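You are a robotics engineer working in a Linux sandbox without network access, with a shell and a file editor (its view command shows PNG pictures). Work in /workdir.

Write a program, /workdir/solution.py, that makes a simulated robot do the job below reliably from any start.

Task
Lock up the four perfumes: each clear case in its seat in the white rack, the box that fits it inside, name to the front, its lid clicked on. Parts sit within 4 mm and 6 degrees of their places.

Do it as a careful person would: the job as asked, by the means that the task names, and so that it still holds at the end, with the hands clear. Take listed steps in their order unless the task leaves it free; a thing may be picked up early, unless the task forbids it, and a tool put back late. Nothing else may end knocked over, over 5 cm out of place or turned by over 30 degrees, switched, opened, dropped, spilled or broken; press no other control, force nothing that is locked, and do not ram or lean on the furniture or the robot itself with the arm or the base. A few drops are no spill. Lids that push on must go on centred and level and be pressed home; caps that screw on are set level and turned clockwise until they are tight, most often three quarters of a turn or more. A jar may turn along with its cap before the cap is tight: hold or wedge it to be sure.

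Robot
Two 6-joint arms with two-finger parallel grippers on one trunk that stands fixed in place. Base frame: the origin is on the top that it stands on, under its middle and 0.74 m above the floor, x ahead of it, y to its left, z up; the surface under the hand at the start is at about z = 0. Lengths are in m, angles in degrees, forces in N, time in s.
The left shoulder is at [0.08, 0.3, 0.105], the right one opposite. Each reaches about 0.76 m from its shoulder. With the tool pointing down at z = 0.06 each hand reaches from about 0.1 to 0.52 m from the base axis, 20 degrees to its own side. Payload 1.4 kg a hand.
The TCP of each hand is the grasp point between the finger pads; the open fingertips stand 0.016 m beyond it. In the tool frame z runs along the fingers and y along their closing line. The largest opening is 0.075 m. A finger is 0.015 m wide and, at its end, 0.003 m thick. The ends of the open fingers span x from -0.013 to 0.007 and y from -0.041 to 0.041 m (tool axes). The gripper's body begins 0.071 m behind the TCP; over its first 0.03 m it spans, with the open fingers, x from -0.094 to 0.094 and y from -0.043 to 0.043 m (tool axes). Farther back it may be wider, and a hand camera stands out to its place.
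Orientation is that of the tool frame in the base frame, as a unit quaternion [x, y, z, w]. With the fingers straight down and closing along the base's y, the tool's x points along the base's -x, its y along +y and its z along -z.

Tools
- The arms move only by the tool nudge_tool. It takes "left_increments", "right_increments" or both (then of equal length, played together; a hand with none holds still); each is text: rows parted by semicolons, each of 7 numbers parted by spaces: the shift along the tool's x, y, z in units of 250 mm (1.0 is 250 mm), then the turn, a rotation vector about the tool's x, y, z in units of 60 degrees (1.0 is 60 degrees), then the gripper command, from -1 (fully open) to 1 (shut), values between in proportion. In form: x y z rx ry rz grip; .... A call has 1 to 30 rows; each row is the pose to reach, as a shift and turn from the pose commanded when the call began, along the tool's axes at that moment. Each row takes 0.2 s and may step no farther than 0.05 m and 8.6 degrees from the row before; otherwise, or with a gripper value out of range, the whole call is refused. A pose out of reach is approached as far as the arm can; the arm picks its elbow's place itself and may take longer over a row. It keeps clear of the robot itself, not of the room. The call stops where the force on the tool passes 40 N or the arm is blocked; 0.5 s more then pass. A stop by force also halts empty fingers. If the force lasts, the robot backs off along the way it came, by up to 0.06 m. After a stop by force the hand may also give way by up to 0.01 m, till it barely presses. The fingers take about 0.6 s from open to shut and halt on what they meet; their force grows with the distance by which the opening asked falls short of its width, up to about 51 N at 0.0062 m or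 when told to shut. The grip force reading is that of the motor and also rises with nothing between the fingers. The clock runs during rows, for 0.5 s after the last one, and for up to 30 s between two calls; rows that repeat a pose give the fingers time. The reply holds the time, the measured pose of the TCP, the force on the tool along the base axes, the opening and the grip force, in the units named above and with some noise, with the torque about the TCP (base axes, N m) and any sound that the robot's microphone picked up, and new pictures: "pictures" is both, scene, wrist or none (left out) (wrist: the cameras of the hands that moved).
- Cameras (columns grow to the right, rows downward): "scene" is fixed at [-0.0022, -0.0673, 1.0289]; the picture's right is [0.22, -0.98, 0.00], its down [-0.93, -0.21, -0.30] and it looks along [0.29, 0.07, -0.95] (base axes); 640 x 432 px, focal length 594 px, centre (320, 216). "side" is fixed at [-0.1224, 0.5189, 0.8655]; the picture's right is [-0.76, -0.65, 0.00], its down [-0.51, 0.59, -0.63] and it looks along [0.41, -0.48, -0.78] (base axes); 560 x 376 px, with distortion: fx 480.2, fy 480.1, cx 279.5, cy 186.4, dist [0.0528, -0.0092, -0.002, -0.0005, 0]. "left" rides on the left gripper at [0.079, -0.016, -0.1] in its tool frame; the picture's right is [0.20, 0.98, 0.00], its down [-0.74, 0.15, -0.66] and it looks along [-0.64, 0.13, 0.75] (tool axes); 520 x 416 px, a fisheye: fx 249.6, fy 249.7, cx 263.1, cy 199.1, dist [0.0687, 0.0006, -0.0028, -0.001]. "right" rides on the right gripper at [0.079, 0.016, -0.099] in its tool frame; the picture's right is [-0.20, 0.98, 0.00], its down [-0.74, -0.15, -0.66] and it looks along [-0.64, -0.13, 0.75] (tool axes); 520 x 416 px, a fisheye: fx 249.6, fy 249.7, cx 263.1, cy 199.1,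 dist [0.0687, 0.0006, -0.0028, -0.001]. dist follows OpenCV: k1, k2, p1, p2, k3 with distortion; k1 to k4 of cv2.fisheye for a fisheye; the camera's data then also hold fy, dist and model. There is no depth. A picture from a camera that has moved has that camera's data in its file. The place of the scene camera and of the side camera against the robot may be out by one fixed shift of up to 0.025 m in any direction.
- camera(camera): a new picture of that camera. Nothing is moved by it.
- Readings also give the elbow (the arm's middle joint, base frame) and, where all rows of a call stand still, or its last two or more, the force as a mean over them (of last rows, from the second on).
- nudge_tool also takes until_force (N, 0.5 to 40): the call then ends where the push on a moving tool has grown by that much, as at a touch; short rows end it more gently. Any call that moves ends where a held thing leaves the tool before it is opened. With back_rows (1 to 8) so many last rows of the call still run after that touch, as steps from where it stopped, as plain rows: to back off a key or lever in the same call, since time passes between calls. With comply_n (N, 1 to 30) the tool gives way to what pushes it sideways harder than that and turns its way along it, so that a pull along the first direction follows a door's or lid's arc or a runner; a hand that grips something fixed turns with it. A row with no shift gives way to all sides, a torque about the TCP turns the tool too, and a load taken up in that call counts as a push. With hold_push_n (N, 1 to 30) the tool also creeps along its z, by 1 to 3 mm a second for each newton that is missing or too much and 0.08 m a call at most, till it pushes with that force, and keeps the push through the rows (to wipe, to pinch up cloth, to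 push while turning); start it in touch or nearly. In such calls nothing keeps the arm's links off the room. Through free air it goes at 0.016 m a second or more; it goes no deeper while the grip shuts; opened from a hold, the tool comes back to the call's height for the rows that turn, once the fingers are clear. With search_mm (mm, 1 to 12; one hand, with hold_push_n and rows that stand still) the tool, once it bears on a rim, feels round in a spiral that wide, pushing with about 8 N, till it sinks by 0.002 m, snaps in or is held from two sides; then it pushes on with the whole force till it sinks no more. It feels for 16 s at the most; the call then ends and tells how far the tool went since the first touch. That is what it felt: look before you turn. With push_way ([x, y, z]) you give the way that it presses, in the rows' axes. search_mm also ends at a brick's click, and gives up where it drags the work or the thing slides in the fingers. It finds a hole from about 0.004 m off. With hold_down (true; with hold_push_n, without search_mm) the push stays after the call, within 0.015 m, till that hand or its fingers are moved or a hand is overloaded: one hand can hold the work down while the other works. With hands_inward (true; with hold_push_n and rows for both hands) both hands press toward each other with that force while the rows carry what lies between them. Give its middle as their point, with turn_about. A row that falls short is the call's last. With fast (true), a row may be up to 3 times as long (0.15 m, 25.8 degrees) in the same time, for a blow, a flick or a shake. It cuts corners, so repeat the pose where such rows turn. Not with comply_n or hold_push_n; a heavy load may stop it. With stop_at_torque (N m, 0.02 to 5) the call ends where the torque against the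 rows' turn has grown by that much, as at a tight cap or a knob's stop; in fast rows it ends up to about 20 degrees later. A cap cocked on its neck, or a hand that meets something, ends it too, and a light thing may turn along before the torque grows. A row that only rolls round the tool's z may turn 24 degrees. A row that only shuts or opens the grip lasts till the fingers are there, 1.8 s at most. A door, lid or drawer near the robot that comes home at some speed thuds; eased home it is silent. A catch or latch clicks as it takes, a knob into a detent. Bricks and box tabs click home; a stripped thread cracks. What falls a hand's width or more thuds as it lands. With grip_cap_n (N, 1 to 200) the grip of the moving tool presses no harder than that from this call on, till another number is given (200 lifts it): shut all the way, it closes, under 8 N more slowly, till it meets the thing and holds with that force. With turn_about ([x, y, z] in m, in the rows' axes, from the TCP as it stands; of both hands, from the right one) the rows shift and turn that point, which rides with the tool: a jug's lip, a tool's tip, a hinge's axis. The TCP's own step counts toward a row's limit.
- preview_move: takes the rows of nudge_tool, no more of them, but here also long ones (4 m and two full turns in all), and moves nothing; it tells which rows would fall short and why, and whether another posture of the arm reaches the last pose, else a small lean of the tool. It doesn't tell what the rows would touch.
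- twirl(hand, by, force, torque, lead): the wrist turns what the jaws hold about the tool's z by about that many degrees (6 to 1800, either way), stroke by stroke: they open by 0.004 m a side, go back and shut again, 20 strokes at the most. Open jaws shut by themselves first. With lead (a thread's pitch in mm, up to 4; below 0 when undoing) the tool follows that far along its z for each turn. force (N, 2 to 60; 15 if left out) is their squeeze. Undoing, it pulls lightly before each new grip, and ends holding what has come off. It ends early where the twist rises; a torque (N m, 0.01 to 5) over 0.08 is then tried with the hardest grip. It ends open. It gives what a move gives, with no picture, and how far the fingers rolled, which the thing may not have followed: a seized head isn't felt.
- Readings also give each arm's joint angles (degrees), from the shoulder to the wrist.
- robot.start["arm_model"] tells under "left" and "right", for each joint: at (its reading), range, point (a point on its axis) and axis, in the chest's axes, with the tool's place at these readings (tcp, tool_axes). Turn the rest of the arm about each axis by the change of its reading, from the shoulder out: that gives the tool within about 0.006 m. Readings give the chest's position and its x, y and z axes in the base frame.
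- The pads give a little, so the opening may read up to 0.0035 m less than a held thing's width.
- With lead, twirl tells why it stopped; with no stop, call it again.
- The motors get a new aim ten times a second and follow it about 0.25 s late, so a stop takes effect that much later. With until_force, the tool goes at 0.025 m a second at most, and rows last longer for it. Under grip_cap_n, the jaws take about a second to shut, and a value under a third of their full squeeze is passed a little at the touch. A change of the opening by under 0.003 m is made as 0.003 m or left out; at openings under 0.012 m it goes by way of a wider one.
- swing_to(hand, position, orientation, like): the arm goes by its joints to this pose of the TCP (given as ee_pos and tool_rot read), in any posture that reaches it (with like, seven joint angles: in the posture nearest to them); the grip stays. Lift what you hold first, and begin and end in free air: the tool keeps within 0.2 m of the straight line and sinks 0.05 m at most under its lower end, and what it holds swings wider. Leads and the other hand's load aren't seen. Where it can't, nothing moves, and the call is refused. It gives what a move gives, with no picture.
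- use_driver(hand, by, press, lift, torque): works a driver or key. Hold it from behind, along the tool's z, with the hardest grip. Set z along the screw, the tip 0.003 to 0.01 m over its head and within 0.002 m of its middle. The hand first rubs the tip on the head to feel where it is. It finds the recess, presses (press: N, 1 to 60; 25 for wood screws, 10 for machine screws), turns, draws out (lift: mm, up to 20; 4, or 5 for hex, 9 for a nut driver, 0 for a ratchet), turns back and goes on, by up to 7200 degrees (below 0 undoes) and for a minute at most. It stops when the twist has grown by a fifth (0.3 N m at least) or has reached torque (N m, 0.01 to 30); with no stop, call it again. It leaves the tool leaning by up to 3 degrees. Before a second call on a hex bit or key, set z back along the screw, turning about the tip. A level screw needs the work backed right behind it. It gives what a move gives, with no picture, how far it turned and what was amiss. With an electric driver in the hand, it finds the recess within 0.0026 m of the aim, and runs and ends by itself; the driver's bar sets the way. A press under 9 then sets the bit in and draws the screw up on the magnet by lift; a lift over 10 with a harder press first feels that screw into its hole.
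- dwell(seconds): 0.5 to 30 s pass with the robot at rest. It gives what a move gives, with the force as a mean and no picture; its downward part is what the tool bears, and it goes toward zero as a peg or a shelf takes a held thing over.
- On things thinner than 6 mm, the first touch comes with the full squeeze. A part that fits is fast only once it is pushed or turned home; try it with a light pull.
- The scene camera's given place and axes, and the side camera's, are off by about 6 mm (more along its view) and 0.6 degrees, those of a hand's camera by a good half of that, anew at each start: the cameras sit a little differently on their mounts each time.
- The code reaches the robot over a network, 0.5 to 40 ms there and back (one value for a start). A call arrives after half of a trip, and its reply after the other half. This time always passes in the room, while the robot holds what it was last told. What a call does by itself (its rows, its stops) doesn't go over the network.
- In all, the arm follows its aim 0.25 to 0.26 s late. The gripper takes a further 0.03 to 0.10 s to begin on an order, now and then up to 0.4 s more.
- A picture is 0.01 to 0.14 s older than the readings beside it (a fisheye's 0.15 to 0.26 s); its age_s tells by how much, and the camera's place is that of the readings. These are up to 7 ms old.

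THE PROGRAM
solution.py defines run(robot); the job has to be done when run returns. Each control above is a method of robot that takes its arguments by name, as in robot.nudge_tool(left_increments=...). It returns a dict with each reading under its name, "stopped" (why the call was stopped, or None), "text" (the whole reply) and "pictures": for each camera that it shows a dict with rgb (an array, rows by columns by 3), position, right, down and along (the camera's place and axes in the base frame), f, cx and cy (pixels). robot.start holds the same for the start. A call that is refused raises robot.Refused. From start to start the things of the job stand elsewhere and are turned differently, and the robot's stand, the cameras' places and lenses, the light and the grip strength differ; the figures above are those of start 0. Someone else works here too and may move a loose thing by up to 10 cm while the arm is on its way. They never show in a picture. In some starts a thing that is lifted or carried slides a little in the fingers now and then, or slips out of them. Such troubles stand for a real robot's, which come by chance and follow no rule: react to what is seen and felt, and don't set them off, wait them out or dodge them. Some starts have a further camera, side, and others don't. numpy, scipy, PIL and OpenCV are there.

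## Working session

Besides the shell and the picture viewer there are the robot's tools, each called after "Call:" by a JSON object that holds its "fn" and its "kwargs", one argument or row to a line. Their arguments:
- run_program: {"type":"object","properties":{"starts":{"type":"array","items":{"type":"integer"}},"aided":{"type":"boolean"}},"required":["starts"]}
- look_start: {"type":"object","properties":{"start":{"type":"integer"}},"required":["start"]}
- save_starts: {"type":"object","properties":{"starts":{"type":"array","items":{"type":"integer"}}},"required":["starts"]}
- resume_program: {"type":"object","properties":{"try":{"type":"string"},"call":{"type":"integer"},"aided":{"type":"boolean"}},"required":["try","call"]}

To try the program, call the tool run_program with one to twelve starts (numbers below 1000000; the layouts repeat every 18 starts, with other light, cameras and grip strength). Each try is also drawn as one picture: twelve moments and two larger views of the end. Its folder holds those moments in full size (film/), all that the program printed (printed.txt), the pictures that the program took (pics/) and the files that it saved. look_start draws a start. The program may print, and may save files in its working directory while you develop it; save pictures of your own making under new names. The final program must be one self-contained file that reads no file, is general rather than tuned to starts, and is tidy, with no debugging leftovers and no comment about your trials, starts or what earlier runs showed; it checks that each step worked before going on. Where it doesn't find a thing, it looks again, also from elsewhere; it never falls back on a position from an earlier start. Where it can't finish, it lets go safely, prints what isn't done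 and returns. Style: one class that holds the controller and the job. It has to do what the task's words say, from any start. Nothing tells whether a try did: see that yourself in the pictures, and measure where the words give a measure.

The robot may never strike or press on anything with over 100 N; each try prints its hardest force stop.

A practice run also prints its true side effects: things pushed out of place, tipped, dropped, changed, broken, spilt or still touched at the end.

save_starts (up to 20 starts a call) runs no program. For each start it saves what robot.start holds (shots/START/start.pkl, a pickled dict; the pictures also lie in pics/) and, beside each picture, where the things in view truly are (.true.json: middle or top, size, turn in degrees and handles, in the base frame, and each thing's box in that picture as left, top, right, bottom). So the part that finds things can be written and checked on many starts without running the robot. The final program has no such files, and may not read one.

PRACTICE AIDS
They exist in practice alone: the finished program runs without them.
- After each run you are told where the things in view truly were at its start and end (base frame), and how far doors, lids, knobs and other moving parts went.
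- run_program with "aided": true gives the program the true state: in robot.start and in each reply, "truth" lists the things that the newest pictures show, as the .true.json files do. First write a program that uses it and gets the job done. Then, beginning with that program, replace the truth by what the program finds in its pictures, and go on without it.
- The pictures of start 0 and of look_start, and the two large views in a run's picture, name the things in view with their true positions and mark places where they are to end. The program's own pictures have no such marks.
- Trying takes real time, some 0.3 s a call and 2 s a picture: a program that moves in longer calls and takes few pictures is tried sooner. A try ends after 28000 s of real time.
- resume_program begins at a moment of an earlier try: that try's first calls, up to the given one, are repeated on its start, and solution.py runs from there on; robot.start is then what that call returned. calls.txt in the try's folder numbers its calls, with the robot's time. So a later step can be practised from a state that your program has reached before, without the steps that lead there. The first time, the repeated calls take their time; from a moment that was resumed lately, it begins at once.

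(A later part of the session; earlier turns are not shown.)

```bash
cd /workdir; cat src/p2.py
```

```text
    # ------------------------------------------------------------------ pictures and edges

    @staticmethod
    def outline(kind, size):
        """Points on a thing's edges.

        An edge is a CORNER between the faces with the normals a and b, or else a STEP or a LINE
        on the face with the normal a, with b across it, toward the side that is less like the thing.
        """
        (w, d, h), (x, y, z), edges = size, np.eye(3), []

        def rectangle(middle, u, v, style, normal, sign=1):
            for p, q in ((u, v), (-u, v), (v, u), (-v, u)):
                edges.append((middle + p - q, middle + p + q, style, normal, sign * unit(p)))

        if kind == 'rack':
            rectangle(h * z, w / 2 * x, d / 2 * y, STEP, z)
            rectangle(-d / 2 * y + (h / 2 + 0.0008) * z, STRIP[0] / 2 * x, STRIP[1] / 2 * z, STEP, -y, -1)
            del edges[3]
            for seat, case in zip(SEATS, SIZES['case']):
                for style, out, up in ((CORNER, SEAT_ROOM + CHAMFER, h), (STEP, SEAT_ROOM, h - CHAMFER)):
                    rectangle(seat * x + up * z, (case[0] / 2 + out) * x, (case[1] / 2 + out) * y, style, z, -1)
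                    edges[-4:] = [(*e[:3], z, unit(z + e[4])) if style == CORNER else (*e[:3], unit(z + e[4]), unit(e[4] - z))
                                  for e in edges[-4:]]
        elif kind == 'leaflet':
            up, normal, foot = np.array([0, 0.5, 0.866]), np.array([0, -0.866, 0.5]), np.array([0, -d / 2, 0.002])
            edges += [(foot + s * up - 0.2 * x, foot + s * up + 0.2 * x, LINE, normal, up) for s in (0.009, 0.138, 0.268)]
            edges += [(foot + s * x + 0.01 * up, foot + s * x + 0.268 * up, LINE, normal, x) for s in (-0.203, -0.068, 0.068, 0.203)]
        else:
            if kind == 'case':
                for height in (RINGS[0], h - RINGS[1]):
                    rectangle(height * z, (w / 2 - RING_INSET) * x, (d / 2 - RING_INSET) * y, LINE, 0 * z)
            else:
                rectangle(0 * z, w / 2 * x, d / 2 * y, CORNER, -z)
            rectangle(h * z, w / 2 * x, d / 2 * y, CORNER, z)
            edges += [(a * w / 2 * x + b * d / 2 * y, a * w / 2 * x + b * d / 2 * y + h * z, CORNER, a * x, b * y)
                      for a in (-1, 1) for b in (-1, 1)]
        rows = []
        for k, (start, end, style, a, b) in enumerate(edges):
            length = np.linalg.norm(end - start)
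            count = max(3, int(length / {'rack': 0.006, 'leaflet': 0.012, 'case': 0.004}.get(kind, 0.003)))
            rows += [(start + (end - start) * s / length, unit(end - start), style, a, b, k)
                     for s in np.linspace(0.003, length - 0.003, count)]
        if kind == 'lid':
            for k, angle in enumerate(np.arange(12) * 30 * DEG):
                out = np.array([np.cos(angle), np.sin(angle), 0])
                rows.append((h * z + DOT * out, np.cross(z, out), STEP, z, -out, len(edges) + k // 3))
        return SimpleNamespace(**dict(zip(('points', 'along', 'style', 'a', 'b', 'edge'), map(np.array, zip(*rows)))))

    @staticmethod
    def project(picture, points):
        """Pixels of points in the camera's frame."""
        lens = picture.lens
        radius = np.hypot(points[..., 0], points[..., 1]) + 1e-9
        angle = np.minimum(np.arctan2(radius, points[..., 2]), 1.5)
        k, square = [float(v) for v in lens['dist']], angle * angle
        scale = angle * (1 + square * (k[0] + square * (k[1] + square * (k[2] + square * k[3])))) / radius
        return np.stack([lens['f'] * points[..., 0] * scale + lens['cx'], lens['fy'] * points[..., 1] * scale + lens['cy']], -1)

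    @staticmethod
    def lookup(image, pixels):
        """The nearest pixels' values; outside the picture, those of its border."""
        return image[np.clip(pixels[..., 1] + 0.5, 0, image.shape[0] - 1).astype(np.int32),
                     np.clip(pixels[..., 0] + 0.5, 0, image.shape[1] - 1).astype(np.int32)]

    def picture(self, hand):
        """A new picture of the hand's camera, with its colours balanced and the gripper masked out."""
        arm, data = self.arms[hand], self.robot.camera(camera=hand)['pictures'][hand]
        if arm.camera is None:
            axes = Rotation.from_matrix(np.array([data['right'], data['down'], data['along']]).T)
            arm.camera = inv(chain(hand, arm.q)[-1]) @ frame(axes.as_matrix(), data['position'])
        rgb = data['rgb'].astype(np.float32)
        picture = SimpleNamespace(hand=hand, lens=data, q=arm.q, side=arm.side, cues={}, used=set())
        logs = np.log(rgb[::3, ::3] + 10)
        level = np.percentile(logs[..., 1], 90)
        chroma = (logs - logs[..., 1:2])[logs[..., 1] > level - 0.4]
        arm.white = np.median(chroma, 0) if arm.white is None else arm.white
        for _ in range(4):
            near = np.linalg.norm(chroma - arm.white, axis=1)
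            arm.white = np.median(chroma[near <= max(0.07, np.percentile(near, 5))], 0)
        picture.rgb = ((rgb + 10) / np.exp(level + arm.white)).astype(np.float32)
        picture.free = self.free_pixels(picture)
        return picture

    def free_pixels(self, picture):
        """Where the picture shows neither a gripper nor the lens's rim."""
        lens, camera = picture.lens, inv(self.camera_pose(picture))
        rows, columns = np.indices(picture.rgb.shape[:2])
        grippers = {hand: np.zeros(rows.shape, np.uint8) for hand in SIDE}
        for hand in SIDE:
            points = self.hand_points(self.reply[hand + '_grip_width'])
            fingers = points[points[:, 3] == 0, :3]
            for part in (fingers[fingers[:, 1] > 0], fingers[fingers[:, 1] < 0],
                         box_points((0.09, 0.1, 0.06), (3, 9, 5)) + [-0.045, 0, -0.13]):
                part = apply(camera @ self.pose(hand), part)
                if part[:, 2].min() > 0:
                    cv2.fillConvexPoly(grippers[hand], cv2.convexHull(self.project(picture, part).astype(np.int32)), 1)
        own, dark = grippers[picture.hand], cv2.blur(picture.rgb.max(2), (3, 3)) < 0.55
        hidden = (cv2.dilate(own, np.ones((21, 21))) > 0) & dark | (cv2.erode(own, np.ones((15, 15))) > 0)
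        hidden |= (cv2.erode(grippers[OTHER[picture.hand]], np.ones((3, 3))) > 0) & dark
        hidden |= np.hypot(columns - lens['cx'], rows - lens['cy']) > 288
        hidden[[0, -1]] = hidden[:, [0, -1]] = True
        return cv2.dilate(hidden.astype(np.uint8), np.ones((7, 7))) == 0

    @staticmethod
    def cue(picture, thing):
        """How much each pixel looks like the thing: about 1 on it and 0 on the table."""
        key = (thing.kind, thing.index if thing.kind == 'box' else None)
        if key not in picture.cues:
            red, green, blue = cv2.split(np.log(cv2.GaussianBlur(picture.rgb, (0, 0), 0.6)))
            if thing.kind == 'case':
                cue = np.clip(((green + blue) / 2 - red) / 0.1, -2, 4) * np.clip((green + 1.5) / 0.5, 0, 1)
            elif thing.kind == 'rack':
                cue = 1 + green / 0.3
            elif thing.kind == 'lid':
                cue = np.clip((-np.maximum(np.maximum(red, green), blue) - 0.3) / 0.6, -0.3, 1.3)
            elif thing.kind == 'leaflet':
                grey = cv2.GaussianBlur(green, (0, 0), 0.5)
                cue = np.clip(cv2.morphologyEx(grey, cv2.MORPH_BLACKHAT, np.ones((7, 7))) / 0.06, 0, 1.5)
            else:
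                hue, least, most = BOX_COLOURS[thing.index]
                strength = np.hypot(red - green, blue - green)
                off = np.angle(np.exp(1j * (np.arctan2(blue - green, red - green) - hue * DEG)))
                cue = np.exp(-(off / (30 * DEG)) ** 4) * np.clip(strength / least, 0, 1) * np.clip(4 - 3 * strength / most, 0, 1)
            picture.cues[key] = cue.astype(np.float32)
        return picture.cues[key]

    def unhidden(self, eye, points, thing):
        """Which points of a thing no other thing hides from the eye (all in the table's frame). Cases blur a box."""
        free, blurred = np.ones(points.shape[:-1], bool), thing is not None and thing.kind == 'box'
        for other in self.things.values():
            if other.found and other is not thing and other.kind in ('rack', 'box', 'lid', 'case' * blurred):
                T = inv(self.pose(other.name) @ shift(0, 0, other.size[2] / 2))
                start = apply(T, eye[None])[0]
                way, half = apply(T, points) - start + 1e-12, other.size / 2 + 0.001
                a, b = (-half - start) / way, (half - start) / way
                enter, leave = np.minimum(a, b).max(-1), np.maximum(a, b).min(-1)
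                free &= ~((enter < leave) & (enter < 1) & (leave > 0))
        return free

    def edges_in_view(self, picture, thing, pose):
        """The thing's edge points that show if it has this pose in the camera's frame."""
        model, camera = thing.outline, self.pose(picture.hand) @ self.arms[picture.hand].camera
        points = apply(pose, model.points)
        pixels = self.project(picture, points)
        sight = unit(inv(pose)[:3, 3] - model.points)
        face_a, face_b = (sight * model.a).sum(1), (sight * model.b).sum(1)
        slope = np.stack([self.project(picture, points + 1e-5 * axis) - pixels for axis in pose[:3, :3].T], -1) / 1e-5
        along = np.einsum('nij,nj->ni', slope, model.along)
        normal = unit(along[:, ::-1] * [1, -1])
        gradient = np.einsum('ni,nij->nj', normal, slope)
        corner, solid = model.style == CORNER, thing.kind in ('box', 'lid')
        wide_a, wide_b = ((face > 0) & (np.abs(((self.project(picture, apply(pose, model.points - across * thing.size)) - pixels)
                                                * normal).sum(1)) > 4 * solid)
                          for face, across in ((face_a, model.b), (face_b, model.a)))
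        inner = corner & wide_a & wide_b & solid
        shown = np.where(corner, (wide_a != wide_b) | inner, (face_a > 0.2 * (np.abs(model.a).max(1) > 0.8)) | ~model.a.any(1))
        shown &= self.lookup(picture.free, pixels) & self.unhidden(camera[:3, 3], apply(camera, points), thing)
        if thing.kind == 'case':
            shown &= corner | (model.points[:, 2] > RINGS[1]) | (np.abs(face_b + 0.29) > 0.21)  # a wall seen aslant dims the lower ring
        shown &= np.linalg.norm(along, axis=1) > 0.25 * np.linalg.norm(slope, axis=(1, 2)) / np.sqrt(2)
        outward = np.where((gradient * (model.b + model.a * corner[:, None])).sum(1) < 0, -1, 1)[:, None]
        blur, radius = ROUNDING.get(thing.kind, (0, 0))
        cut = (corner & ~inner) * (blur + radius * (np.abs(gradient) * np.abs(model.a + model.b)).sum(1))
        pixels = pixels - cut[:, None] * normal * outward
        return SimpleNamespace(
            pixels=pixels[shown], normal=(normal * outward)[shown], inner=inner[shown], index=np.flatnonzero(shown),
            J=(np.c_[gradient, np.cross(model.points, gradient)] * outward)[shown],
            line=model.style[shown] == LINE, edge=model.edge[shown])

    def edge_strength(self, picture, thing, edges, reach):
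        """How well an edge fits at each half pixel across each edge point; 1 is a clear edge."""
        offsets = np.arange(-2 * reach - 5, 2 * reach + 6) / 2
        grid = edges.pixels[:, None] + offsets[:, None] * edges.normal[:, None]
        along, image = edges.normal[:, None, ::-1] * [1, -1], np.dstack([self.cue(picture, thing), picture.rgb])
        profile = np.mean([cv2.remap(image, (grid + s * along).astype(np.float32), None, cv2.INTER_CUBIC,
                                     borderMode=cv2.BORDER_REPLICATE) for s in (-2, -1, 0, 1, 2)], 0)
        cue, rgb, middle = profile[..., 0], profile[..., 1:], profile[:, 5:-5, 0]
        fall = cue[:, 3:-7] - cue[:, 7:-3]
        if thing.kind in ('case', 'leaflet'):
            ridge = middle - (cue[:, :-10] + cue[:, 10:]) / 2
            light = np.log(np.maximum(rgb[..., 1], 0.02))
            if thing.kind == 'case':
                flanks = np.maximum(light[:, :-10], light[:, 10:])
                ridge = np.maximum(ridge, 2 * (light[:, 5:-5] - flanks) * (flanks < -0.7))
                ridge = np.maximum(ridge, 1.3 * (np.minimum(light[:, :-10], light[:, 10:]) - light[:, 5:-5]) * (middle > 0.15))
            step = np.clip(fall / 0.2, -1, 2) * 0.6 + np.clip((light[:, 7:-3] - light[:, 3:-7]) / 0.08, -0.5, 2) * 0.5
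            strength = np.where(edges.line[:, None], ridge / 0.3, step)
        else:
            change = np.linalg.norm(rgb[:, 3:-7] - rgb[:, 7:-3], axis=2) / (0.1 + rgb.mean((1, 2)))[:, None] / 0.15
            strength = change * np.where(edges.inner[:, None], 0.7, np.where(fall > -0.02, 1, 0.3 * (thing.kind == 'box')))
        return np.maximum(strength, 0) * self.lookup(picture.free, grid[:, 5:-5])

    def search_step(self, strength, J, mean, cov):
        """The twist, drawn from the given spread, that lays the most edge points on edges."""
        weight, table = np.linalg.inv(cov), np.minimum(strength, 1.3).astype(np.float32) ** 0.7
        table -= 0.7 * cv2.blur(table, (25, 1))
        centre, scatter, rows = np.zeros(6), cov, np.arange(len(J))
        for _ in range(9):
            width = np.sqrt(np.einsum('ij,jk,ik', J, scatter, J) / len(J))
            smooth = cv2.GaussianBlur(cv2.dilate(table, np.ones((1, 2 * int(0.4 * width) + 1))), (0, 1), max(0.5, 0.3 * width))
            tries = centre + self.random.standard_normal((700, 6)) @ np.linalg.cholesky(scatter + 1e-14 * np.eye(6)).T
            columns = np.clip(2 * tries @ J.T + table.shape[1] / 2, 0, table.shape[1] - 1).astype(int)
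            score = 100 * smooth[rows, columns].mean(1) - 0.7 * (((tries - mean) @ weight) * (tries - mean)).sum(1)
            best = tries[np.argsort(-score)[:35]]
            centre, scatter = best.mean(0), 0.9 * np.cov(best.T) + 0.2 * scatter
        return best[:5].mean(0)

    def fit(self, picture, thing, guess, cov):
        """Fits a thing's edges, from a guess of its pose in the camera's frame and that guess's covariance."""
        pose, limit = guess, 40
        for stage in range(6):
            edges = self.edges_in_view(picture, thing, pose)
            if (~edges.inner).sum() < 12:
                return None
            J, back = edges.J, to_twist(inv(pose) @ guess)
            reach = int(np.clip(3 * np.sqrt(np.einsum('ij,jk,ik', J, cov, J) / len(J)), 3, limit))
            strength = self.edge_strength(picture, thing, edges, reach)
            if reach > 3:
                near = np.linalg.inv(np.linalg.inv(cov) + J.T @ J / len(J) / limit ** 2 * 4)
                pose = pose @ from_twist(self.search_step(strength, J, back, near if stage else cov))
                limit = max(3, reach // 3)
                continue
            offsets, rows = np.arange(-6, 7) / 2, np.arange(len(J))
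            k = np.clip((strength * np.exp(-offsets ** 2 / 10)).argmax(1), 1, 11)
            k = np.clip(k + np.argmax([strength[rows, k + i] for i in (-1, 0, 1)], 0) - 1, 1, 11)
            before, peak, after = (strength[rows, k + i] for i in (-1, 0, 1))
            found = offsets[k] + 0.5 * np.clip(0.5 * (before - after) / np.minimum(before - 2 * peak + after, -1e-6), -1, 1)
            clear, step = np.clip(peak, 0, 1) ** 2 * (peak > 0.3), np.zeros(6)
            for _ in range(6):
                share = clear / (1 + ((found - J @ step) / 0.7) ** 2) ** 2
                weight = share / (0.35 ** 2 + np.bincount(edges.edge, share)[edges.edge] * 0.25 ** 2)
                information = J.T @ (J * weight[:, None])
                step = np.linalg.solve(information + np.linalg.inv(cov), J.T @ (weight * found) + np.linalg.solve(cov, back))
            pose, limit = pose @ from_twist(step), 3
            if stage > 0 and np.abs(J @ step).mean() < 0.15 or stage == 5:
                break
        error = found - J @ step
        matched = ((np.abs(error) < 1) & (peak > 0.4))[~edges.inner]
        return SimpleNamespace(pose=pose, information=information, pull=J.T @ (weight * error), edges=edges, error=error,
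                               weight=share, quality=matched.mean(), count=len(matched), peak=peak)

    def measure(self, picture, thing, slack, drop=0):
        """Fits a thing near where it is expected, or a drop below; slack is how far it may have moved unseen."""
        hand, mount = picture.hand, self.arms[picture.hand].camera
        pose, J = self.relative(hand, thing.name)
        cov = J @ self.cov @ J.T + slack @ slack.T + np.diag(spread(0.0005, 0.3) ** 2)
        return self.fit(picture, thing, inv(mount) @ shift(*-drop * self.pose(hand)[2, :3]) @ pose, cov)

    def evidence(self, picture, thing, fit):
        """A fit as measurements for the filter."""
        pose, J = self.relative(picture.hand, thing.name)
        scale = spread(0.001, 1)
        values, vectors = np.linalg.eigh(fit.information * np.outer(scale, scale))
        values, vectors = values[values > 1e-3], vectors[:, values > 1e-3]
        offset = to_twist(inv(pose) @ self.arms[picture.hand].camera @ fit.pose) / scale
        residual = vectors.T @ offset + vectors.T @ (fit.pull * scale) / values
        weight = 1 / np.sqrt(1 / values + 0.1 ** 2)
        return weight[:, None] * (vectors.T / scale) @ J, weight * residual
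```

```bash
cd /workdir; cat src/p2b.py
```

```text
    # ------------------------------------------------------------------ finding things

    def camera_pose(self, picture):
        return self.hand_pose(picture.hand, picture.q) @ self.arms[picture.hand].camera

    def recall(self, hand, state):
        """Sets the filter's arm to the readings and play of an earlier moment."""
        self.arm_moved(hand, [state.q])
        self.arms[hand].side = state.side

    def revisit(self, pictures, step):
        """Applies a step to earlier pictures, each with its arm as it was then, till one gives True."""
        now = {hand: SimpleNamespace(q=arm.q, side=arm.side) for hand, arm in self.arms.items()}
        try:
            for picture in pictures:
                self.recall(picture.hand, picture)
                if step(picture) is True:
                    return True
            return False
        finally:
            for hand, state in now.items():
                self.recall(hand, state)

    @staticmethod
    def merit(thing, fit):
        """By how many edge points a fit is better than one that merely convinces."""
        if fit is None or fit.count < 15:
            return -1
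        return (fit.quality - (0.6 if thing.kind in ('case', 'rack') or thing.parent else 0.7)) * fit.count - 4

    def refit(self, picture, thing, scale):
        """Fits a thing with this multiple of its slack.

        A held thing may have slid down; a nearly square one on the table is tried both ways round.
        """
        fit = self.measure(picture, thing, scale * self.slack(thing))
        if scale > 1 and thing.parent in SIDE:
            slid = [self.measure(picture, thing, 2 * self.slack(thing), drop) for drop in (0.008, 0.016)]
            return max([fit, *slid], key=lambda f: self.merit(thing, f))
        if thing.quarter is not None and thing.parent is None:
            self.relabel(thing, thing.quarter)
            other = self.measure(picture, thing, scale * self.slack(thing))
            merits, turned = np.maximum([self.merit(thing, f) for f in (fit, other)], 0), np.abs(thing.sides[:, 0, 0]) > 0.5
            thing.marks += 0.1 * merits[turned.astype(int)]
            if turned[thing.marks.argmax()]:
                return other
            self.relabel(thing, inv(thing.quarter))
        return fit

    def track(self, picture, watched=()):
        """Updates the filter from all known things in a picture and returns their fits.

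        The watched things are those that may have shifted.
        """
        fits, first, camera = {}, True, inv(self.camera_pose(picture))
        things = [t for t in self.things.values() if t.found and t.kind != 'leaflet' and t.name not in picture.used]
        rank = {t.name: len(self.edges_in_view(picture, t, camera @ self.pose(t.name)).J) * (0.4 if t.kind == 'case' else 1)
                for t in things}
        for thing in sorted(things, key=lambda t: (t.name in watched, t.parent in SIDE, -rank[t.name])):
            for scale in (0.4,) if thing.name not in watched else (1,) if thing.parent == OTHER[picture.hand] else (1, 4):
                fit = fits[thing.name] = self.refit(picture, thing, scale)
                if self.merit(thing, fit) >= 0 or scale == 1 and self.bears_out(picture, thing, fit):
                    break
            else:
                continue
            if self.surprise(picture, thing, fit) > 4:
                if first and thing.parent not in SIDE:
                    self.loosen((picture.hand, 'stray'), 2 * self.STRAY)
                self.loosen(thing.name, scale * self.slack(thing))
            self.correct(*self.evidence(picture, thing, fit))
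            picture.used.add(thing.name)
            thing.marks += [self.mark_score(thing, picture, fit.pose @ side) for side in thing.sides]
            first = False
        return fits

    def bears_out(self, picture, thing, fit):
        """Whether a faint fit will do, because it shows a held or seated thing just where it is expected."""
        return bool(thing.parent and fit and fit.count >= 25 and fit.quality > 0.5 and self.surprise(picture, thing, fit) < 4)

    def surprise(self, picture, thing, fit):
        """How far a fit lies from what the filter expects, in standard deviations."""
        J, residual = self.evidence(picture, thing, fit)
        return np.sqrt(residual @ np.linalg.solve(J @ self.cov @ J.T + np.eye(len(J)), residual))

    def contrast(self, thing, poses, pictures, width):
        """For each pose, how much more the pictures look like the thing just inside its outline than outside."""
        model = thing.outline
        k = np.arange(len(model.points))[::max(1, len(model.points) // 70)]
        corner, line = model.style[k] == CORNER, model.style[k] == LINE
        out = width * (model.b[k] + model.a[k] * corner[:, None])
        probes = np.vstack([model.points[k] - out * ~line[:, None], model.points[k] + out * (1 + line[:, None] / 2),
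                            model.points[k] - 1.5 * out]).astype(np.float32)
        total, count = np.zeros(len(poses)), np.zeros(len(poses))
        for picture in pictures:
            camera = self.camera_pose(picture)
            local = (inv(camera) @ poses).astype(np.float32)
            sight = inv(local)[:, None, :3, 3] - model.points[k]
            face_a, face_b = (sight * model.a[k]).sum(-1), (sight * model.b[k]).sum(-1)
            inside, outside, beyond = np.split(self.project(picture, apply(local, probes)), 3, 1)
            shown = np.where(corner, face_a * face_b < 0, face_a >= 0) & self.lookup(picture.free, inside) & self.lookup(picture.free, outside)
            cue = cv2.GaussianBlur(self.cue(picture, thing), (0, 0), 1)
            around = self.lookup(cue, outside)
            step = self.lookup(cue, inside) - np.where(line, (around + self.lookup(cue, beyond)) / 2, around)
            weight = shown * np.clip(0.35 / np.linalg.norm(local[:, :3, 3], axis=1), 0, 1)[:, None] ** 2
            scale = np.where(line, 0.2, 0.35 if thing.kind == 'case' else 0.6)
            total += (np.clip(step / scale, -0.5, 1) * weight).sum(1)
            count += weight.sum(1)
        return total / (count + 0.15 * len(k))

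    def candidates(self, thing, pictures, area, rest, count):
        """The best places (score, pose) for a thing that rests in the given way within an area (x, x, y, y)."""
        x, y = np.meshgrid(np.arange(*area[:2], 0.006), np.arange(*area[2:], 0.006))
        if thing.kind in SIZES:
            yaws, core, height = np.arange(0, 180, 10) * DEG, 0.6 * thing.size.min(), np.abs(rest[2, :3]) @ thing.size
            core = box_points((core, core, 0.6 * height), (2, 2, 2)) + [0, 0, 0.2 * height]
            votes, seen = np.zeros((2, *x.shape))
            for picture in pictures:
                pixels = self.project(picture, apply(inv(self.camera_pose(picture)) @ shift(x, y, 0), core))
                free = self.lookup(picture.free, pixels)
                votes += (free * np.clip(self.lookup(cv2.blur(self.cue(picture, thing), (3, 3)), pixels) / 0.4, 0, 1)).mean(-1)
                seen += free.mean(-1)
            share = cv2.GaussianBlur(votes / (seen + 0.3), (0, 0), 1.5)
            for *place, size in STAND:
                share[box_distance(np.dstack([x, y, 0 * x]), shift(*place, 0), size) < 0.015] = 0
            peak = np.where(share > 0.3, share / np.maximum(cv2.dilate(share, np.ones((7, 7))), 0.3) + 0.3 * share, 0).ravel()
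            keep = np.argsort(-peak)[:min(450, (peak > 0.9).sum())]
            x, y = x.ravel()[keep], y.ravel()[keep]
        else:
            x, y, yaws = x.ravel(), y.ravel(), np.arange(-115, -64, 2.5) * DEG
        poses = (shift(x, y, 0)[:, None] @ turn(2, yaws) @ rest).reshape(-1, 4, 4)
        if not len(poses):
            return []
        scores = np.concatenate([self.contrast(thing, poses[k:k + 2000], pictures, 0.004) for k in range(0, len(poses), 2000)])
        found = []
        for _ in range(count):
            pose = poses[scores.argmax()]
            scores[np.linalg.norm(poses[:, :2, 3] - pose[:2, 3], axis=1) < 0.02] = -1
            for size in (1, 0.4):
                dx, dy, angle = self.random.normal(0, size, (3, 120)) * [[0.002], [0.002], [(yaws[1] - yaws[0]) / 2]]
                near = pose @ inv(rest) @ shift(dx, dy, 0) @ turn(2, angle) @ rest
                fine = self.contrast(thing, near, pictures, 0.0025)
                pose = near[fine.argmax()]
            found.append((fine.max(), pose))
        return sorted(found, key=lambda f: -f[0])

    def find_rack(self, picture):
        """Finds the rack in a picture, which also shows the main errors of that arm."""
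        rack, fits = self.things['rack'], []
        _, J = self.relative(picture.hand, None)
        for _, pose in self.candidates(rack, [picture], (0.25, 0.5, -0.18, 0.19), np.eye(4), 4):
            camera = adjoint(inv(pose)) @ J
            cov = 0.2 * camera @ self.cov @ camera.T + np.diag(spread(0.004, 1.5) ** 2)
            fits.append(self.fit(picture, rack, inv(self.camera_pose(picture)) @ pose, cov))
        fit = max(filter(None, fits), key=lambda f: f.quality, default=None)
        if fit is None or fit.count < 180 or fit.quality < 0.8:
            return False
        if not rack.found:
            seen = self.camera_pose(picture) @ fit.pose
            self.reset('rack', None, shift(*seen[:2, 3], 0) @ turn(2, np.arctan2(seen[1, 0], seen[0, 0])),
                       spread([0.05, 0.05, 0], [0, 0, 10]))
        self.correct(*self.evidence(picture, rack, fit))
        picture.used.add('rack')
        return True

    @staticmethod
    def overlap(thing, pose, other, other_pose):
        return box_distance(apply(pose, box_points(thing.size, (5, 4, 5))), other_pose, other.size).min() < -0.006

    def options(self, thing, pictures, area, rest):
        """The likely places (score, pose) for a thing that no known thing takes up."""
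        known = [t for t in self.things.values() if t.found and t.kind != 'leaflet' and thing.kind != 'rack']
        return [(score, pose) for score, pose in self.candidates(thing, pictures, area, rest, 4)
                if score > 0.3 and not any(self.overlap(thing, pose, t, self.pose(t.name)) for t in known)]

    def adopt(self, thing, pose):
        """Begins anew with a thing that was seen at this pose. Only a fall turns it over."""
        self.reset(thing.name, None, pose, np.zeros(6))
        self.loosen(thing.name, self.slack(thing))
        thing.marks = (0.2 if thing.fallen else 50) * (pose @ thing.sides)[:, 2, 2]

    def find_standing(self, kind, pictures, area):
        """Finds the things of a kind, each in a place of its own."""
        choices = [(0, [])]
        for thing in (t for t in self.things.values() if t.kind == kind):
            options = self.options(thing, pictures, area, np.eye(4))
            choices += [(total + score, chosen + [(thing, pose)]) for total, chosen in choices for score, pose in options
                        if not any(self.overlap(thing, pose, *other) for other in chosen)]
            choices = sorted(choices, key=lambda c: -c[0])[:30]
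        for thing, pose in choices[0][1]:
            self.adopt(thing, pose)

    def find_lost(self, thing, pictures, area):
        """Finds a thing that may stand or lie anywhere in an area, or be at its goal. Tells whether it did."""
        ways = rests(thing)[:{'rack': 1, 'case': 6}.get(thing.kind, 3)]
        options = sorted((o for rest in ways for o in self.options(thing, pictures, area, rest)), key=lambda o: -o[0])
        options = [(pose, spread(0.003, 2)) for _, pose in options[:6]]
        if thing.kind in SIZES:
            parent, pose, _ = self.goal(thing)
            options.append((self.pose(parent) @ pose, spread(0.005, 4)))
        scores = []
        for pose, sigma in options:
            fits = [self.fit(p, thing, inv(self.camera_pose(p)) @ pose, np.diag(sigma ** 2)) for p in pictures]
            merits = np.array([self.merit(thing, fit) for fit in fits if fit is not None and fit.count >= 25])
            scores.append(np.maximum(merits, -5).sum() if (merits > 0).sum() >= max(2, len(merits) / 2) else -np.inf)
        if not np.isfinite(max(scores, default=-np.inf)):
            return False
        pose, sigma = options[np.argmax(scores)]
        thing.fallen |= (pose @ thing.sides)[:, 2, 2].max() < 0.9
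        self.adopt(thing, pose)
        if np.argmax(scores) == len(options) - 1 and thing.kind in SIZES:
            self.loosen(thing.name, sigma)
            thing.marks += 50 * np.trace(thing.sides, axis1=1, axis2=2)  # it got there as it was held
        self.revisit(pictures, lambda picture: self.track(picture, [thing.name]))
        return True

    def mark_score(self, thing, picture, pose):
        """How well a thing's marks show if it has this pose in the camera's frame; 1 is a clear view.

        A lid has a yellow dot on its top, a box has a disc on its front and a label on its back.
        """
        (w, d, h), score, camera = thing.size, 0, self.camera_pose(picture)

        def patch(face, across, up):
            """The colours on a face's grid of points, where they show, and how good the view is."""
            across, up = np.meshgrid(across, up)
            points = apply(pose @ face, np.dstack([across, 0 * up, up]))
            pixels, middle = self.project(picture, points), points.mean((0, 1))
            shown = self.lookup(picture.free, pixels) & self.unhidden(camera[:3, 3], apply(camera, points), thing)
            view = np.clip((unit(middle) @ (pose @ face)[:3, 1] - 0.15) / 0.4, 0, 1) * min(0.3 / np.linalg.norm(middle), 1)
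            return self.lookup(picture.rgb, pixels), shown.all(1), view

        if thing.kind == 'lid':
            colours, shown, view = patch(shift(0, 0, h) @ turn(0, -np.pi / 2), [-0.003, 0.003], [-0.003, 0.003])
            red, _, blue = colours.mean((0, 1))
            score = (1 if red > 1.6 * blue else -1) * shown.all() * view
        elif thing.kind == 'box':
            across = np.array([-0.4, -0.36, -0.12, -0.04, 0.04, 0.12, 0.36, 0.4]) * w
            for half, (low, high) in enumerate(((DISC * h - 0.22 * w, DISC * h + 0.22 * w), np.multiply(LABEL, h))):
                colours, shown, view = patch(turn(2, half * np.pi) @ shift(0, -d / 2, 0), across, np.arange(low, high, 0.002))
                middle, left, right = (np.log(part.mean(1)) for part in (colours[:, 2:6], colours[:, :2], colours[:, 6:]))
                change = np.minimum(np.linalg.norm(middle - left, axis=1), np.linalg.norm(middle - right, axis=1))
                marked = change ** 2 / (change ** 2 + (0.65 * BOX_COLOURS[thing.index][1]) ** 2) - 0.4
                score += (marked * shown).sum() / 5 * view
        return score

    def orient(self, thing):
        """Turns a thing's frame to match its marks. Returns how sure its top, and a box's front, then are."""
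        scores = thing.marks + 0.002 * np.trace(thing.sides, axis1=1, axis2=2)
        self.relabel(thing, thing.sides[scores.argmax()])
        rivals = (thing.sides[:, 2, 2] < 0.5) | (thing.sides[:, 1, 1] < 0.5) & (thing.kind == 'box')
        return scores.max() - scores[rivals].max(initial=-np.inf)

    def read_survey(self, pictures):
        """Finds everything in pictures from all over the table."""
        own = {hand: [p for p in pictures if p.hand == hand] for hand in SIDE}
        if not all(self.revisit(own[hand], self.find_rack) for hand in SIDE):
            self.things['rack'].found = False
            raise Trouble('the rack is not in sight')
        self.revisit(pictures, self.track)
        for kind, views, area in (('lid', pictures, (0.06, 0.42, -0.42, 0.42)), ('box', own['right'], (0.1, 0.66, -0.52, 0)),
                                  ('case', own['left'], (0.1, 0.66, 0, 0.56))):
            self.find_standing(kind, views, area)
            self.revisit(pictures, self.track)
            for thing in self.things.values():
                if thing.kind == kind and not any(thing.name in p.used for p in pictures):
                    self.reset(thing.name, None, shift(np.mean(area[:2]), np.mean(area[2:]), 0), np.zeros(6))
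                    thing.found = False
        x, y = self.pose('rack')[:2, 3]
        area = (x + 0.16, x + 0.28, y - 0.1, y + 0.13)
        _, pose = self.candidates(self.things['leaflet'], own['left'][:2] + own['right'][:2], area, np.eye(4), 2)[0]
        self.reset('leaflet', None, pose, np.zeros(6))
        cases = [self.pose(t.name)[1, 3] for t in self.things.values() if t.kind == 'case' and t.found]
        self.clutter = max(cases, default=0.35) + 0.08
```

```bash
cd /workdir; cat src/p3.py
```

```text
    # ------------------------------------------------------------------ planning

    @staticmethod
    def hand_points(opening):
        """Points on the hand with the radius to keep round each, in tool axes."""
        points = [(0.079, 0, -0.1, 0.024), (0.04, 0, -0.125, 0.012), (0, 0, -0.125, 0.012),
                  (-0.044, 0, -0.125, 0.036), (-0.044, 0, -0.165, 0.04)]
        for s in (-1, 1):
            for z, back, thick in ((0.016, -0.007, 0.003), (0, -0.014, 0.007), (-0.016, -0.024, 0.012),
                                   (-0.033, -0.035, 0.017), (-0.052, -0.048, 0.023), (-0.071, -0.09, 0.023)):
                points += [(x, s * (opening / 2 + y), z, 0) for x in (0.007, back) for y in (0, thick)]
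            points += [(x, s * 0.032, -0.085, 0.014) for x in (-0.082, -0.056, -0.03, -0.005)]
        points += [(x, 0, -0.085, 0.014) for x in (-0.082, -0.044, -0.005)]
        return np.array(points)

    def arm_points(self, hand, q):
        """Points along the arm's links with their radii."""
        frames = chain(hand, q + self.mean[hand, 'zero'])
        local = ((1, [(0, 0, 0.09), (0, 0, 0.18), (0, 0, 0.264)], 0.05),
                 (2, [(0.07, 0, 0.06), (0.13, 0, 0.06), (0.19, 0, 0.06), (0.245, 0, 0.06)], 0.042),
                 (3, [(0.074, 0, 0), (0.074, 0, 0.04)], 0.042))
        points = np.concatenate([apply(self.mean[hand, 'base'] @ frames[k], np.array(p)) for k, p, _ in local], -2)
        return points, np.concatenate([np.full(len(p), radius) for _, p, radius in local])

    def arm_blocks(self, hand, q, berth=0):
        """Blocks (pose, size) that cover an arm and a berth round it."""
        points, radii = self.arm_points(hand, q)
        blocks = [(shift(*(p - [0, 0, r])), (2 * r,) * 3) for p, r in zip(points, radii + berth)]
        return blocks + [(self.hand_pose(hand, q) @ shift(0.005, 0, -0.2 - berth), np.add((0.2, 0.13, 0.22), [2 * berth, 2 * berth, berth]))]

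    def obstacles(self, hand, ignore=(), other_arm=PARK):
        """Blocks (pose, size) that the hand must not touch."""
        blocks = [(shift(0, 0, -1), (4, 4, 1))] + [(shift(x, y, 0), size) for x, y, size in STAND]
        blocks += self.arm_blocks(OTHER[hand], other_arm)
        blocks.append((shift(0.4, self.pose('rack')[1, 3] - 1.02, 0), (2, 1, 1)))
        blocks.append((shift(1.19, 0, 0), (1, 3, 1)))
        blocks.append((shift(0.4, self.clutter + 0.5, 0), (2, 1, 0.11)))
        blocks.append((shift(0.96, self.clutter + 0.5, 0), (1, 1, 0.28)))
        ignore = {*ignore, self.arms[hand].held} - {None}
        for t in self.things.values():
            if t.found and not ignore & {t.name, t.parent}:
                if t.kind == 'leaflet':
                    board = self.pose(t.name) @ shift(0, -t.size[1] / 2, 0) @ turn(0, -30 * DEG) @ shift(0, 0.05, 0)
                    blocks.append((board, (t.size[0], 0.1, 0.3)))
                else:
                    blocks.append((self.pose(t.name), t.size))
        return blocks

    def clearance(self, hand, poses, opening, blocks, held=None):
        """For each tool pose, the least gap between the arm and the blocks.

        held gives the points of a thing in the hand, in tool axes.
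        """
        local = self.hand_points(opening)
        if held is not None:
            local = np.vstack([local, np.pad(held, ((0, 0), (0, 1)))])
        links, link_radii = self.arm_points(hand, self.hand_joints(hand, poses))
        gap = np.full(poses.shape[:-2], 0.05)
        for points, radii in ((apply(poses, local[:, :3]), local[:, 3]), (links[..., 2:, :], link_radii[2:])):
            flat = points.reshape(-1, 3)
            middle, reach = (flat.max(0) + flat.min(0)) / 2, np.linalg.norm(np.ptp(flat, axis=0)) / 2
            for T, size in blocks:
                if box_distance(middle, T, size) < reach + 0.1:
                    gap = np.minimum(gap, (box_distance(points, T, size) - radii).min(-1))
        return gap

    def held_points(self, hand):
        name = self.arms[hand].held
        return None if name is None else apply(self.mean[name], box_points(self.things[name].size, (4, 3, 5)))

    @staticmethod
    def strain(q, spare=0):
        """A cost for postures near the joints' limits; infinite where no room is left to spare."""
        room = np.minimum(q - LOW, HIGH - q) / DEG - [2, 2, 2, 3.5, 12, 3.5]
        cost = (np.clip(1 - room / [10, 10, 25, 6, 30, 8], 0, None) ** 2).sum(-1) * 2
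        return np.where((room < spare * np.array([2, 2, 8, 2.5, 4, 5])).any(-1), np.inf, cost + 0.05 * ((q - PARK)[..., 4:] ** 2).sum(-1))

    def grasps(self, thing):
        """All ways to hold a thing, as the tool's poses in its frame. The first is the present one, if it is held."""
        sink, axes, rows = {'case': 0.008, 'box': 0.004, 'lid': 0.005}[thing.kind], np.eye(3), []
        for closing in np.flatnonzero(thing.size < 0.0725):
            for out in (sign * axes[face] for face in range(3) if face != closing for sign in (1, -1)):
                point = [0, 0, thing.size[2] / 2] + out * (thing.size / 2 - sink)
                for y in (axes[closing], -axes[closing]):
                    square = frame(np.c_[np.cross(y, -out), y, -out], point)
                    rows += [(square @ turn(1, -tilt), tilt) for tilt in np.arange(-50, 61, 5) * DEG]
        pose, tilt = (np.array(column) for column in zip(*rows))
        body = self.hand_points(OPEN)
        body = body[body[:, 3] > 0]
        free = (box_distance(apply(pose, body[:, :3]), np.eye(4), thing.size) - body[:, 3]).min(-1) > 0.008
        pose, tilt = pose[free], tilt[free]
        top = (pose @ turn(1, tilt))[:, 2, 2] < -0.9
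        if thing.parent in SIDE:
            now = inv(self.mean[thing.name])
            nearest = np.linalg.norm((pose - now)[:, :3] * [1, 1, 1, 50], axis=(1, 2)).argmin()
            pose, tilt, top = np.vstack([now[None], pose]), np.r_[tilt[nearest], tilt], np.r_[top[nearest], top]
        width = thing.size[np.abs(pose[:, :3, 1]).argmax(1)]
        cost = 3 * (width > 0.066) + 2 * (width > 0.07) + 0.3 * (width > 0.05) + 0.2 * ((tilt - 15 * DEG) / (25 * DEG)) ** 2
        cost += min(thing.setbacks, 4) / 2 * self.random.random(len(cost))
        return SimpleNamespace(pose=pose, tilt=tilt, top=top, width=width, cost=cost)

    @staticmethod
    def stations(poses, rise):
        """For tool poses at a thing: these, the poses drawn back from it, and those lifted with it."""
        return np.stack([poses, poses @ shift(0, 0, -0.045), shift(0, 0, rise) @ poses])

    def reach_cost(self, hand, poses, rise, spare):
        strain = self.strain(self.hand_joints(hand, self.stations(poses, rise)), spare).max(0)
        return np.where(poses[..., 2, 2] > -0.3, np.inf, strain)

    def station_cost(self, hand, poses, widths, rise, blocks, spare):
        """The cost of taking or leaving a thing with each of these tool poses.

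        With spare, there has to be room for the errors of the steps that come before.
        """
        cost = self.reach_cost(hand, poses, rise, spare)
        for width in set(widths):
            k = np.flatnonzero(np.isfinite(cost) & (widths == width))
            if len(k):
                stations = self.stations(poses[k], rise)
                gap = self.clearance(hand, stations, min(width + 0.012, OPEN), blocks).min(0)
                body = self.clearance(hand, stations, 0.02, blocks[1:]).min(0)
                cost[k] += np.where(gap < 0.002 + 0.003 * spare, np.inf, 3 * np.clip(1 - gap / 0.012, 0, 1) ** 2
                                    + 2 * np.clip(1 - body / 0.02, 0, 1) ** 2)
        return cost

    def goal(self, thing):
        """What a thing goes into or onto, its pose there, and how far it travels once it has entered."""
        case, box = (self.things[f'{SETS[thing.index]} {kind}'] for kind in ('case', 'box'))
        if thing.kind == 'case':
            return 'rack', shift(SEATS[thing.index], 0, SEAT_FLOOR), RACK_SIZE[2] - SEAT_FLOOR
        if thing.kind == 'box':
            backward = self.pose(case.name)[:3, 0] @ self.pose('rack')[:3, 0] < 0
            return case.name, shift(0, 0, CASE_FLOOR) @ turn(2, backward * np.pi), case.size[2] - CASE_FLOOR
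        foot = case.size[2] - LID_OVERLAP
        return case.name, shift(0, 0, foot), CASE_FLOOR + box.size[2] - foot

    def goal_options(self, hand, thing, grasps):
        """For each grasp, the cost of putting the thing in its place, and the half turn to do it with."""
        parent, pose, depth = self.goal(thing)
        blocks = self.obstacles(hand, [thing.name, parent, f'{SETS[thing.index]} box'][:1 + list(SIZES).index(thing.kind)])
        foot = inv(grasps.pose)[:, 0, 3] + 0.02 * np.cos(grasps.tilt)
        sight = 1.5 * np.clip((foot - 0.07) / 0.015, 0, None) ** 2 + 0.5 * ((grasps.tilt - 20 * DEG) / (20 * DEG)) ** 2
        sight += (thing.kind == 'lid') * np.clip((grasps.tilt - 30 * DEG) / (6 * DEG), 0, None)
        costs = np.full((2, len(sight)), np.inf)
        present = (np.arange(len(sight)) == 0) & (thing.parent in SIDE)
        for half in (0,) if thing.kind == 'box' else (0, 1):
            tools = self.pose(parent) @ pose @ turn(2, half * np.pi) @ grasps.pose
            for k, spare in ((grasps.top & ~present, 0.5), (grasps.top & present & (not thing.bad_grip), 0)):
                costs[half, k] = self.station_cost(hand, tools[k], grasps.width[k], depth + 0.02, blocks, spare)
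        return costs.min(0) + sight, costs.argmin(0)

    def pick_options(self, hand, thing, grasps):
        """For each grasp, the cost of picking the thing up where it is, and the tool's pose for that."""
        leans = np.array([0, 6, -6, 12, -12, 18, -18]) * DEG
        poses = self.pose(thing.name) @ grasps.pose @ turn(1, grasps.tilt) @ turn(0, leans)[:, None] @ turn(1, -grasps.tilt)
        costs = np.full(poses.shape[:2], np.inf)
        if thing.parent in SIDE:
            costs[0, 0] = 0 if thing.parent == hand else np.inf
        else:
            blocks = self.obstacles(hand, [thing.name])
            for k, lean in enumerate(leans):
                left = (costs.min(0) > 2) & (grasps.width + 0.1 * abs(lean) < OPEN)
                costs[k, left] = abs(lean) / (4 * DEG) + self.station_cost(hand, poses[k, left], grasps.width[left], 0.03, blocks, 0)
        return costs.min(0) + grasps.cost, poses[costs.argmin(0), np.arange(costs.shape[1])]

    def stands(self, thing, grasps):
        """Random poses in which the thing can be set down on the table.

        Returns them with the cost of a stop there, and what it costs each hand at least to reach them with each grasp.
        """
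        x, y = np.meshgrid(np.arange(0.12, 0.52, 0.01), np.arange(-0.4, 0.44, 0.01))
        spots = np.c_[x.ravel(), y.ravel(), np.full(x.size, 0.01)]
        blocks = [b for b in self.obstacles('left', [thing.name])[1:] if b[0][2, 3] < 0.08]
        room = np.min([box_distance(spots, T, size) for T, size in blocks], 0)
        hand_points, upright = self.hand_points(OPEN), not thing.fallen
        poses, stops, costs = [], [], []
        for number, rest in enumerate(rests(thing)[:1 if upright else 6]):
            gap = room - np.hypot(*(np.abs(rest[:2, :3]) @ thing.size)) / 2
            k = self.random.choice(np.flatnonzero(gap >= min(0.015, gap.max())), 150 if number else 700)
            pose = shift(spots[k, 0], spots[k, 1], 0) @ turn(2, self.random.uniform(-np.pi, np.pi, len(k))) @ rest
            if thing.stand is not None and np.allclose(thing.stand[2], rest[2], atol=0.002):
                pose[0], gap[k[0]] = thing.stand, 0.06
            tools = rest @ grasps.pose
            low = (apply(tools, hand_points[:, :3])[..., 2] - hand_points[:, 3]).min(1)
            usable = (tools[:, 2, 2] < -0.3) & (low > 0.002)
            cost = np.full((len(k), len(SIDE), len(tools)), np.inf)
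            for h, hand in enumerate(SIDE):
                cost[:, h, usable] = self.reach_cost(hand, pose[:, None] @ grasps.pose[usable], 0.03, 1)
            poses.append(pose)
            stops.append(REGRIP + np.clip(1 - gap[k] / 0.06, 0, 1))
            costs.append(cost.reshape(len(k), -1))
        return np.concatenate(poses), np.concatenate(stops), np.concatenate(costs)

    def plan(self, thing):
        """The next step for a thing on its cheapest way to the goal, with stops on the table to be gripped anew."""
        grasps = self.grasps(thing)
        count, hands = len(grasps.pose), list(SIDE)
        pick, tools = map(np.concatenate, zip(*(self.pick_options(hand, thing, grasps) for hand in hands)))
        goal, halves = map(np.concatenate, zip(*(self.goal_options(hand, thing, grasps) for hand in hands)))

        def step(way, stand=None):
            return SimpleNamespace(hand=hands[way // count], width=grasps.width[way % count], tool=tools[way],
                                   half=halves[way], stand=stand)

        if (pick + goal).min() < REGRIP + 1:
            return step((pick + goal).argmin())
        held = thing.parent in SIDE
        grasps.pose[0] = grasps.pose[0] @ shift(0, 0, -0.006 * held)  # the fingertips may brush the table at a stop
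        stands, stop, reach = self.stands(thing, grasps)
        blocks, unchecked = [self.obstacles(hand, [thing.name]) for hand in hands], np.ones(len(stands), bool)
        extra = np.tile(grasps.cost, len(hands))
        extra[::count] += np.inf if held else 0
        for doubt in np.linspace(0, 2.5, 120) ** 2:
            ahead = goal
            for _ in range(5 if thing.fallen else 2):
                onward = (reach + (extra + ahead)).min(1) + stop + doubt * unchecked
                ahead = np.minimum(goal, (reach + onward[:, None]).min(0))
            first = way = (pick + ahead).argmin()
            if not np.isfinite(pick[way] + ahead[way]):
                break
            path = []
            while goal[way] > ahead[way] and len(path) < 5:
                path.append((reach[:, way] + onward).argmin())
                way = (reach[path[-1]] + extra + ahead).argmin()
            if not unchecked[path].any():
                return step(first, stands[path[0]] if path else None)
            for k in {k for k in path if unchecked[k]}:
                reach[k] = np.concatenate([self.station_cost(hand, stands[k] @ grasps.pose, grasps.width, 0.03, b, 1)
                                           for hand, b in zip(hands, blocks)])
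                unchecked[k] = False
        if np.isfinite(pick + goal).any():
            return step((pick + goal).argmin())
        way = hands.index(thing.parent) * count if held else 0
        for k in np.argsort(reach[:, way] + stop)[:100 * held]:
            tool = stands[k] @ grasps.pose[:1]
            if np.isfinite(self.station_cost(thing.parent, tool, grasps.width[:1], 0.03, blocks[way // count], 0)[0]):
                return step(way, stands[k])
        raise Trouble('it is out of reach')

    def viewpoint(self, point, wish):
        """A free hand and its readings for a good view of a point; wish gives the cost of directions from there.

        The other arm is taken to be parked, unless it holds something; then it is left room to lower that.
        """
        options = []
        for hand, arm in self.arms.items():
            if arm.held is None:
                other = self.arms[OTHER[hand]]
                blocks = self.obstacles(hand, (), other.q if other.held else PARK)
                if other.held:
                    berth = 0.03 + 0.003 * self.things[other.held].setbacks
                    blocks += self.arm_blocks(OTHER[hand], other.q + np.array([0, 7, 2, 0, 0, 0]) * DEG, berth)
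                azimuth, roll, slant, far = self.random.uniform([0, 0, 0.2, 0], [6.3, 6.3, 1.15, 1], (6000, 4)).T
                distance = 0.2 + 0.3 * far ** 2
                cameras = shift(*point) @ turn(2, azimuth) @ turn(0, np.pi - slant) @ turn(2, roll) @ shift(0, 0, -distance)
                tools = cameras @ turn(0, -18 * DEG) @ inv(arm.camera)
                q = self.hand_joints(hand, tools)
                cost = self.strain(q) + wish(unit(cameras[:, :3, 3] - point)) + 0.2 * np.abs(q - arm.q).max(1) + 5 * distance
                k = np.flatnonzero(np.isfinite(cost) & (tools[:, 2, 3] > 0.16) & (cameras[:, 2, 3] > 0.17))
                k = k[np.argsort(cost[k])[:400]]
                if len(k):
                    k = k[self.clearance(hand, tools[k], OPEN, blocks) > 0.025][:40]
                for j in k:
                    near = point + 0.25 * (cameras[j, :3, 3] - point)
                    options.append((cost[j] + 2 * ~self.unhidden(cameras[j, :3, 3], near[None], None)[0], hand, q[j]))
        if not options:
            raise Trouble('no place to look from')
        return min(options, key=lambda o: o[0])[1:]

    def route(self, hand, end):
        """A free path in the joints from where the arm is to the readings end."""
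        arm = self.arms[hand]
        start, blocks, held = arm.q, self.obstacles(hand, (), self.arms[OTHER[hand]].q), self.held_points(hand)
        ends = self.hand_pose(hand, np.array([start, end]))
        end_gaps = self.clearance(hand, ends, arm.opening, blocks, held)

        def lack(path):
            q = np.vstack([np.linspace(a, b, int(np.abs(b - a).max() / 0.05) + 2) for a, b in zip(path, path[1:])])
            poses = self.hand_pose(hand, q)
            away = np.linalg.norm(poses[:, None, :3, 3] - ends[:, :3, 3], axis=-1)
            wanted = np.minimum((end_gaps - 0.002 + 0.2 * away).min(1), 0.02)
            return (wanted - self.clearance(hand, poses, arm.opening, blocks, held)).max()

        paths = [np.array([start, end])]
        for a, b in ((0.12, 0.12), (0.3, 0.12), (0.12, 0.3), (0.3, 0.3), (0.5, 0.5), (0.8, 0.8)):
            paths.append(np.array([start, raised(start, a), raised(end, b), end]))
        for _ in range(60):
            vias = [raised(q, self.random.uniform(0.05, 0.8)) + self.random.normal(0, 0.12, 6) for q in (start, end)]
            paths.append(np.array([start, *np.clip(vias, LOW + 0.07, HIGH - 0.07), end]))
        lacks = []
        for path in paths:
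            lacks.append(lack(path))
            if lacks[-1] <= 0:
                return path
        if min(lacks) > 0.008:
            raise Trouble('no free path')
        return paths[np.argmin(lacks)]
```

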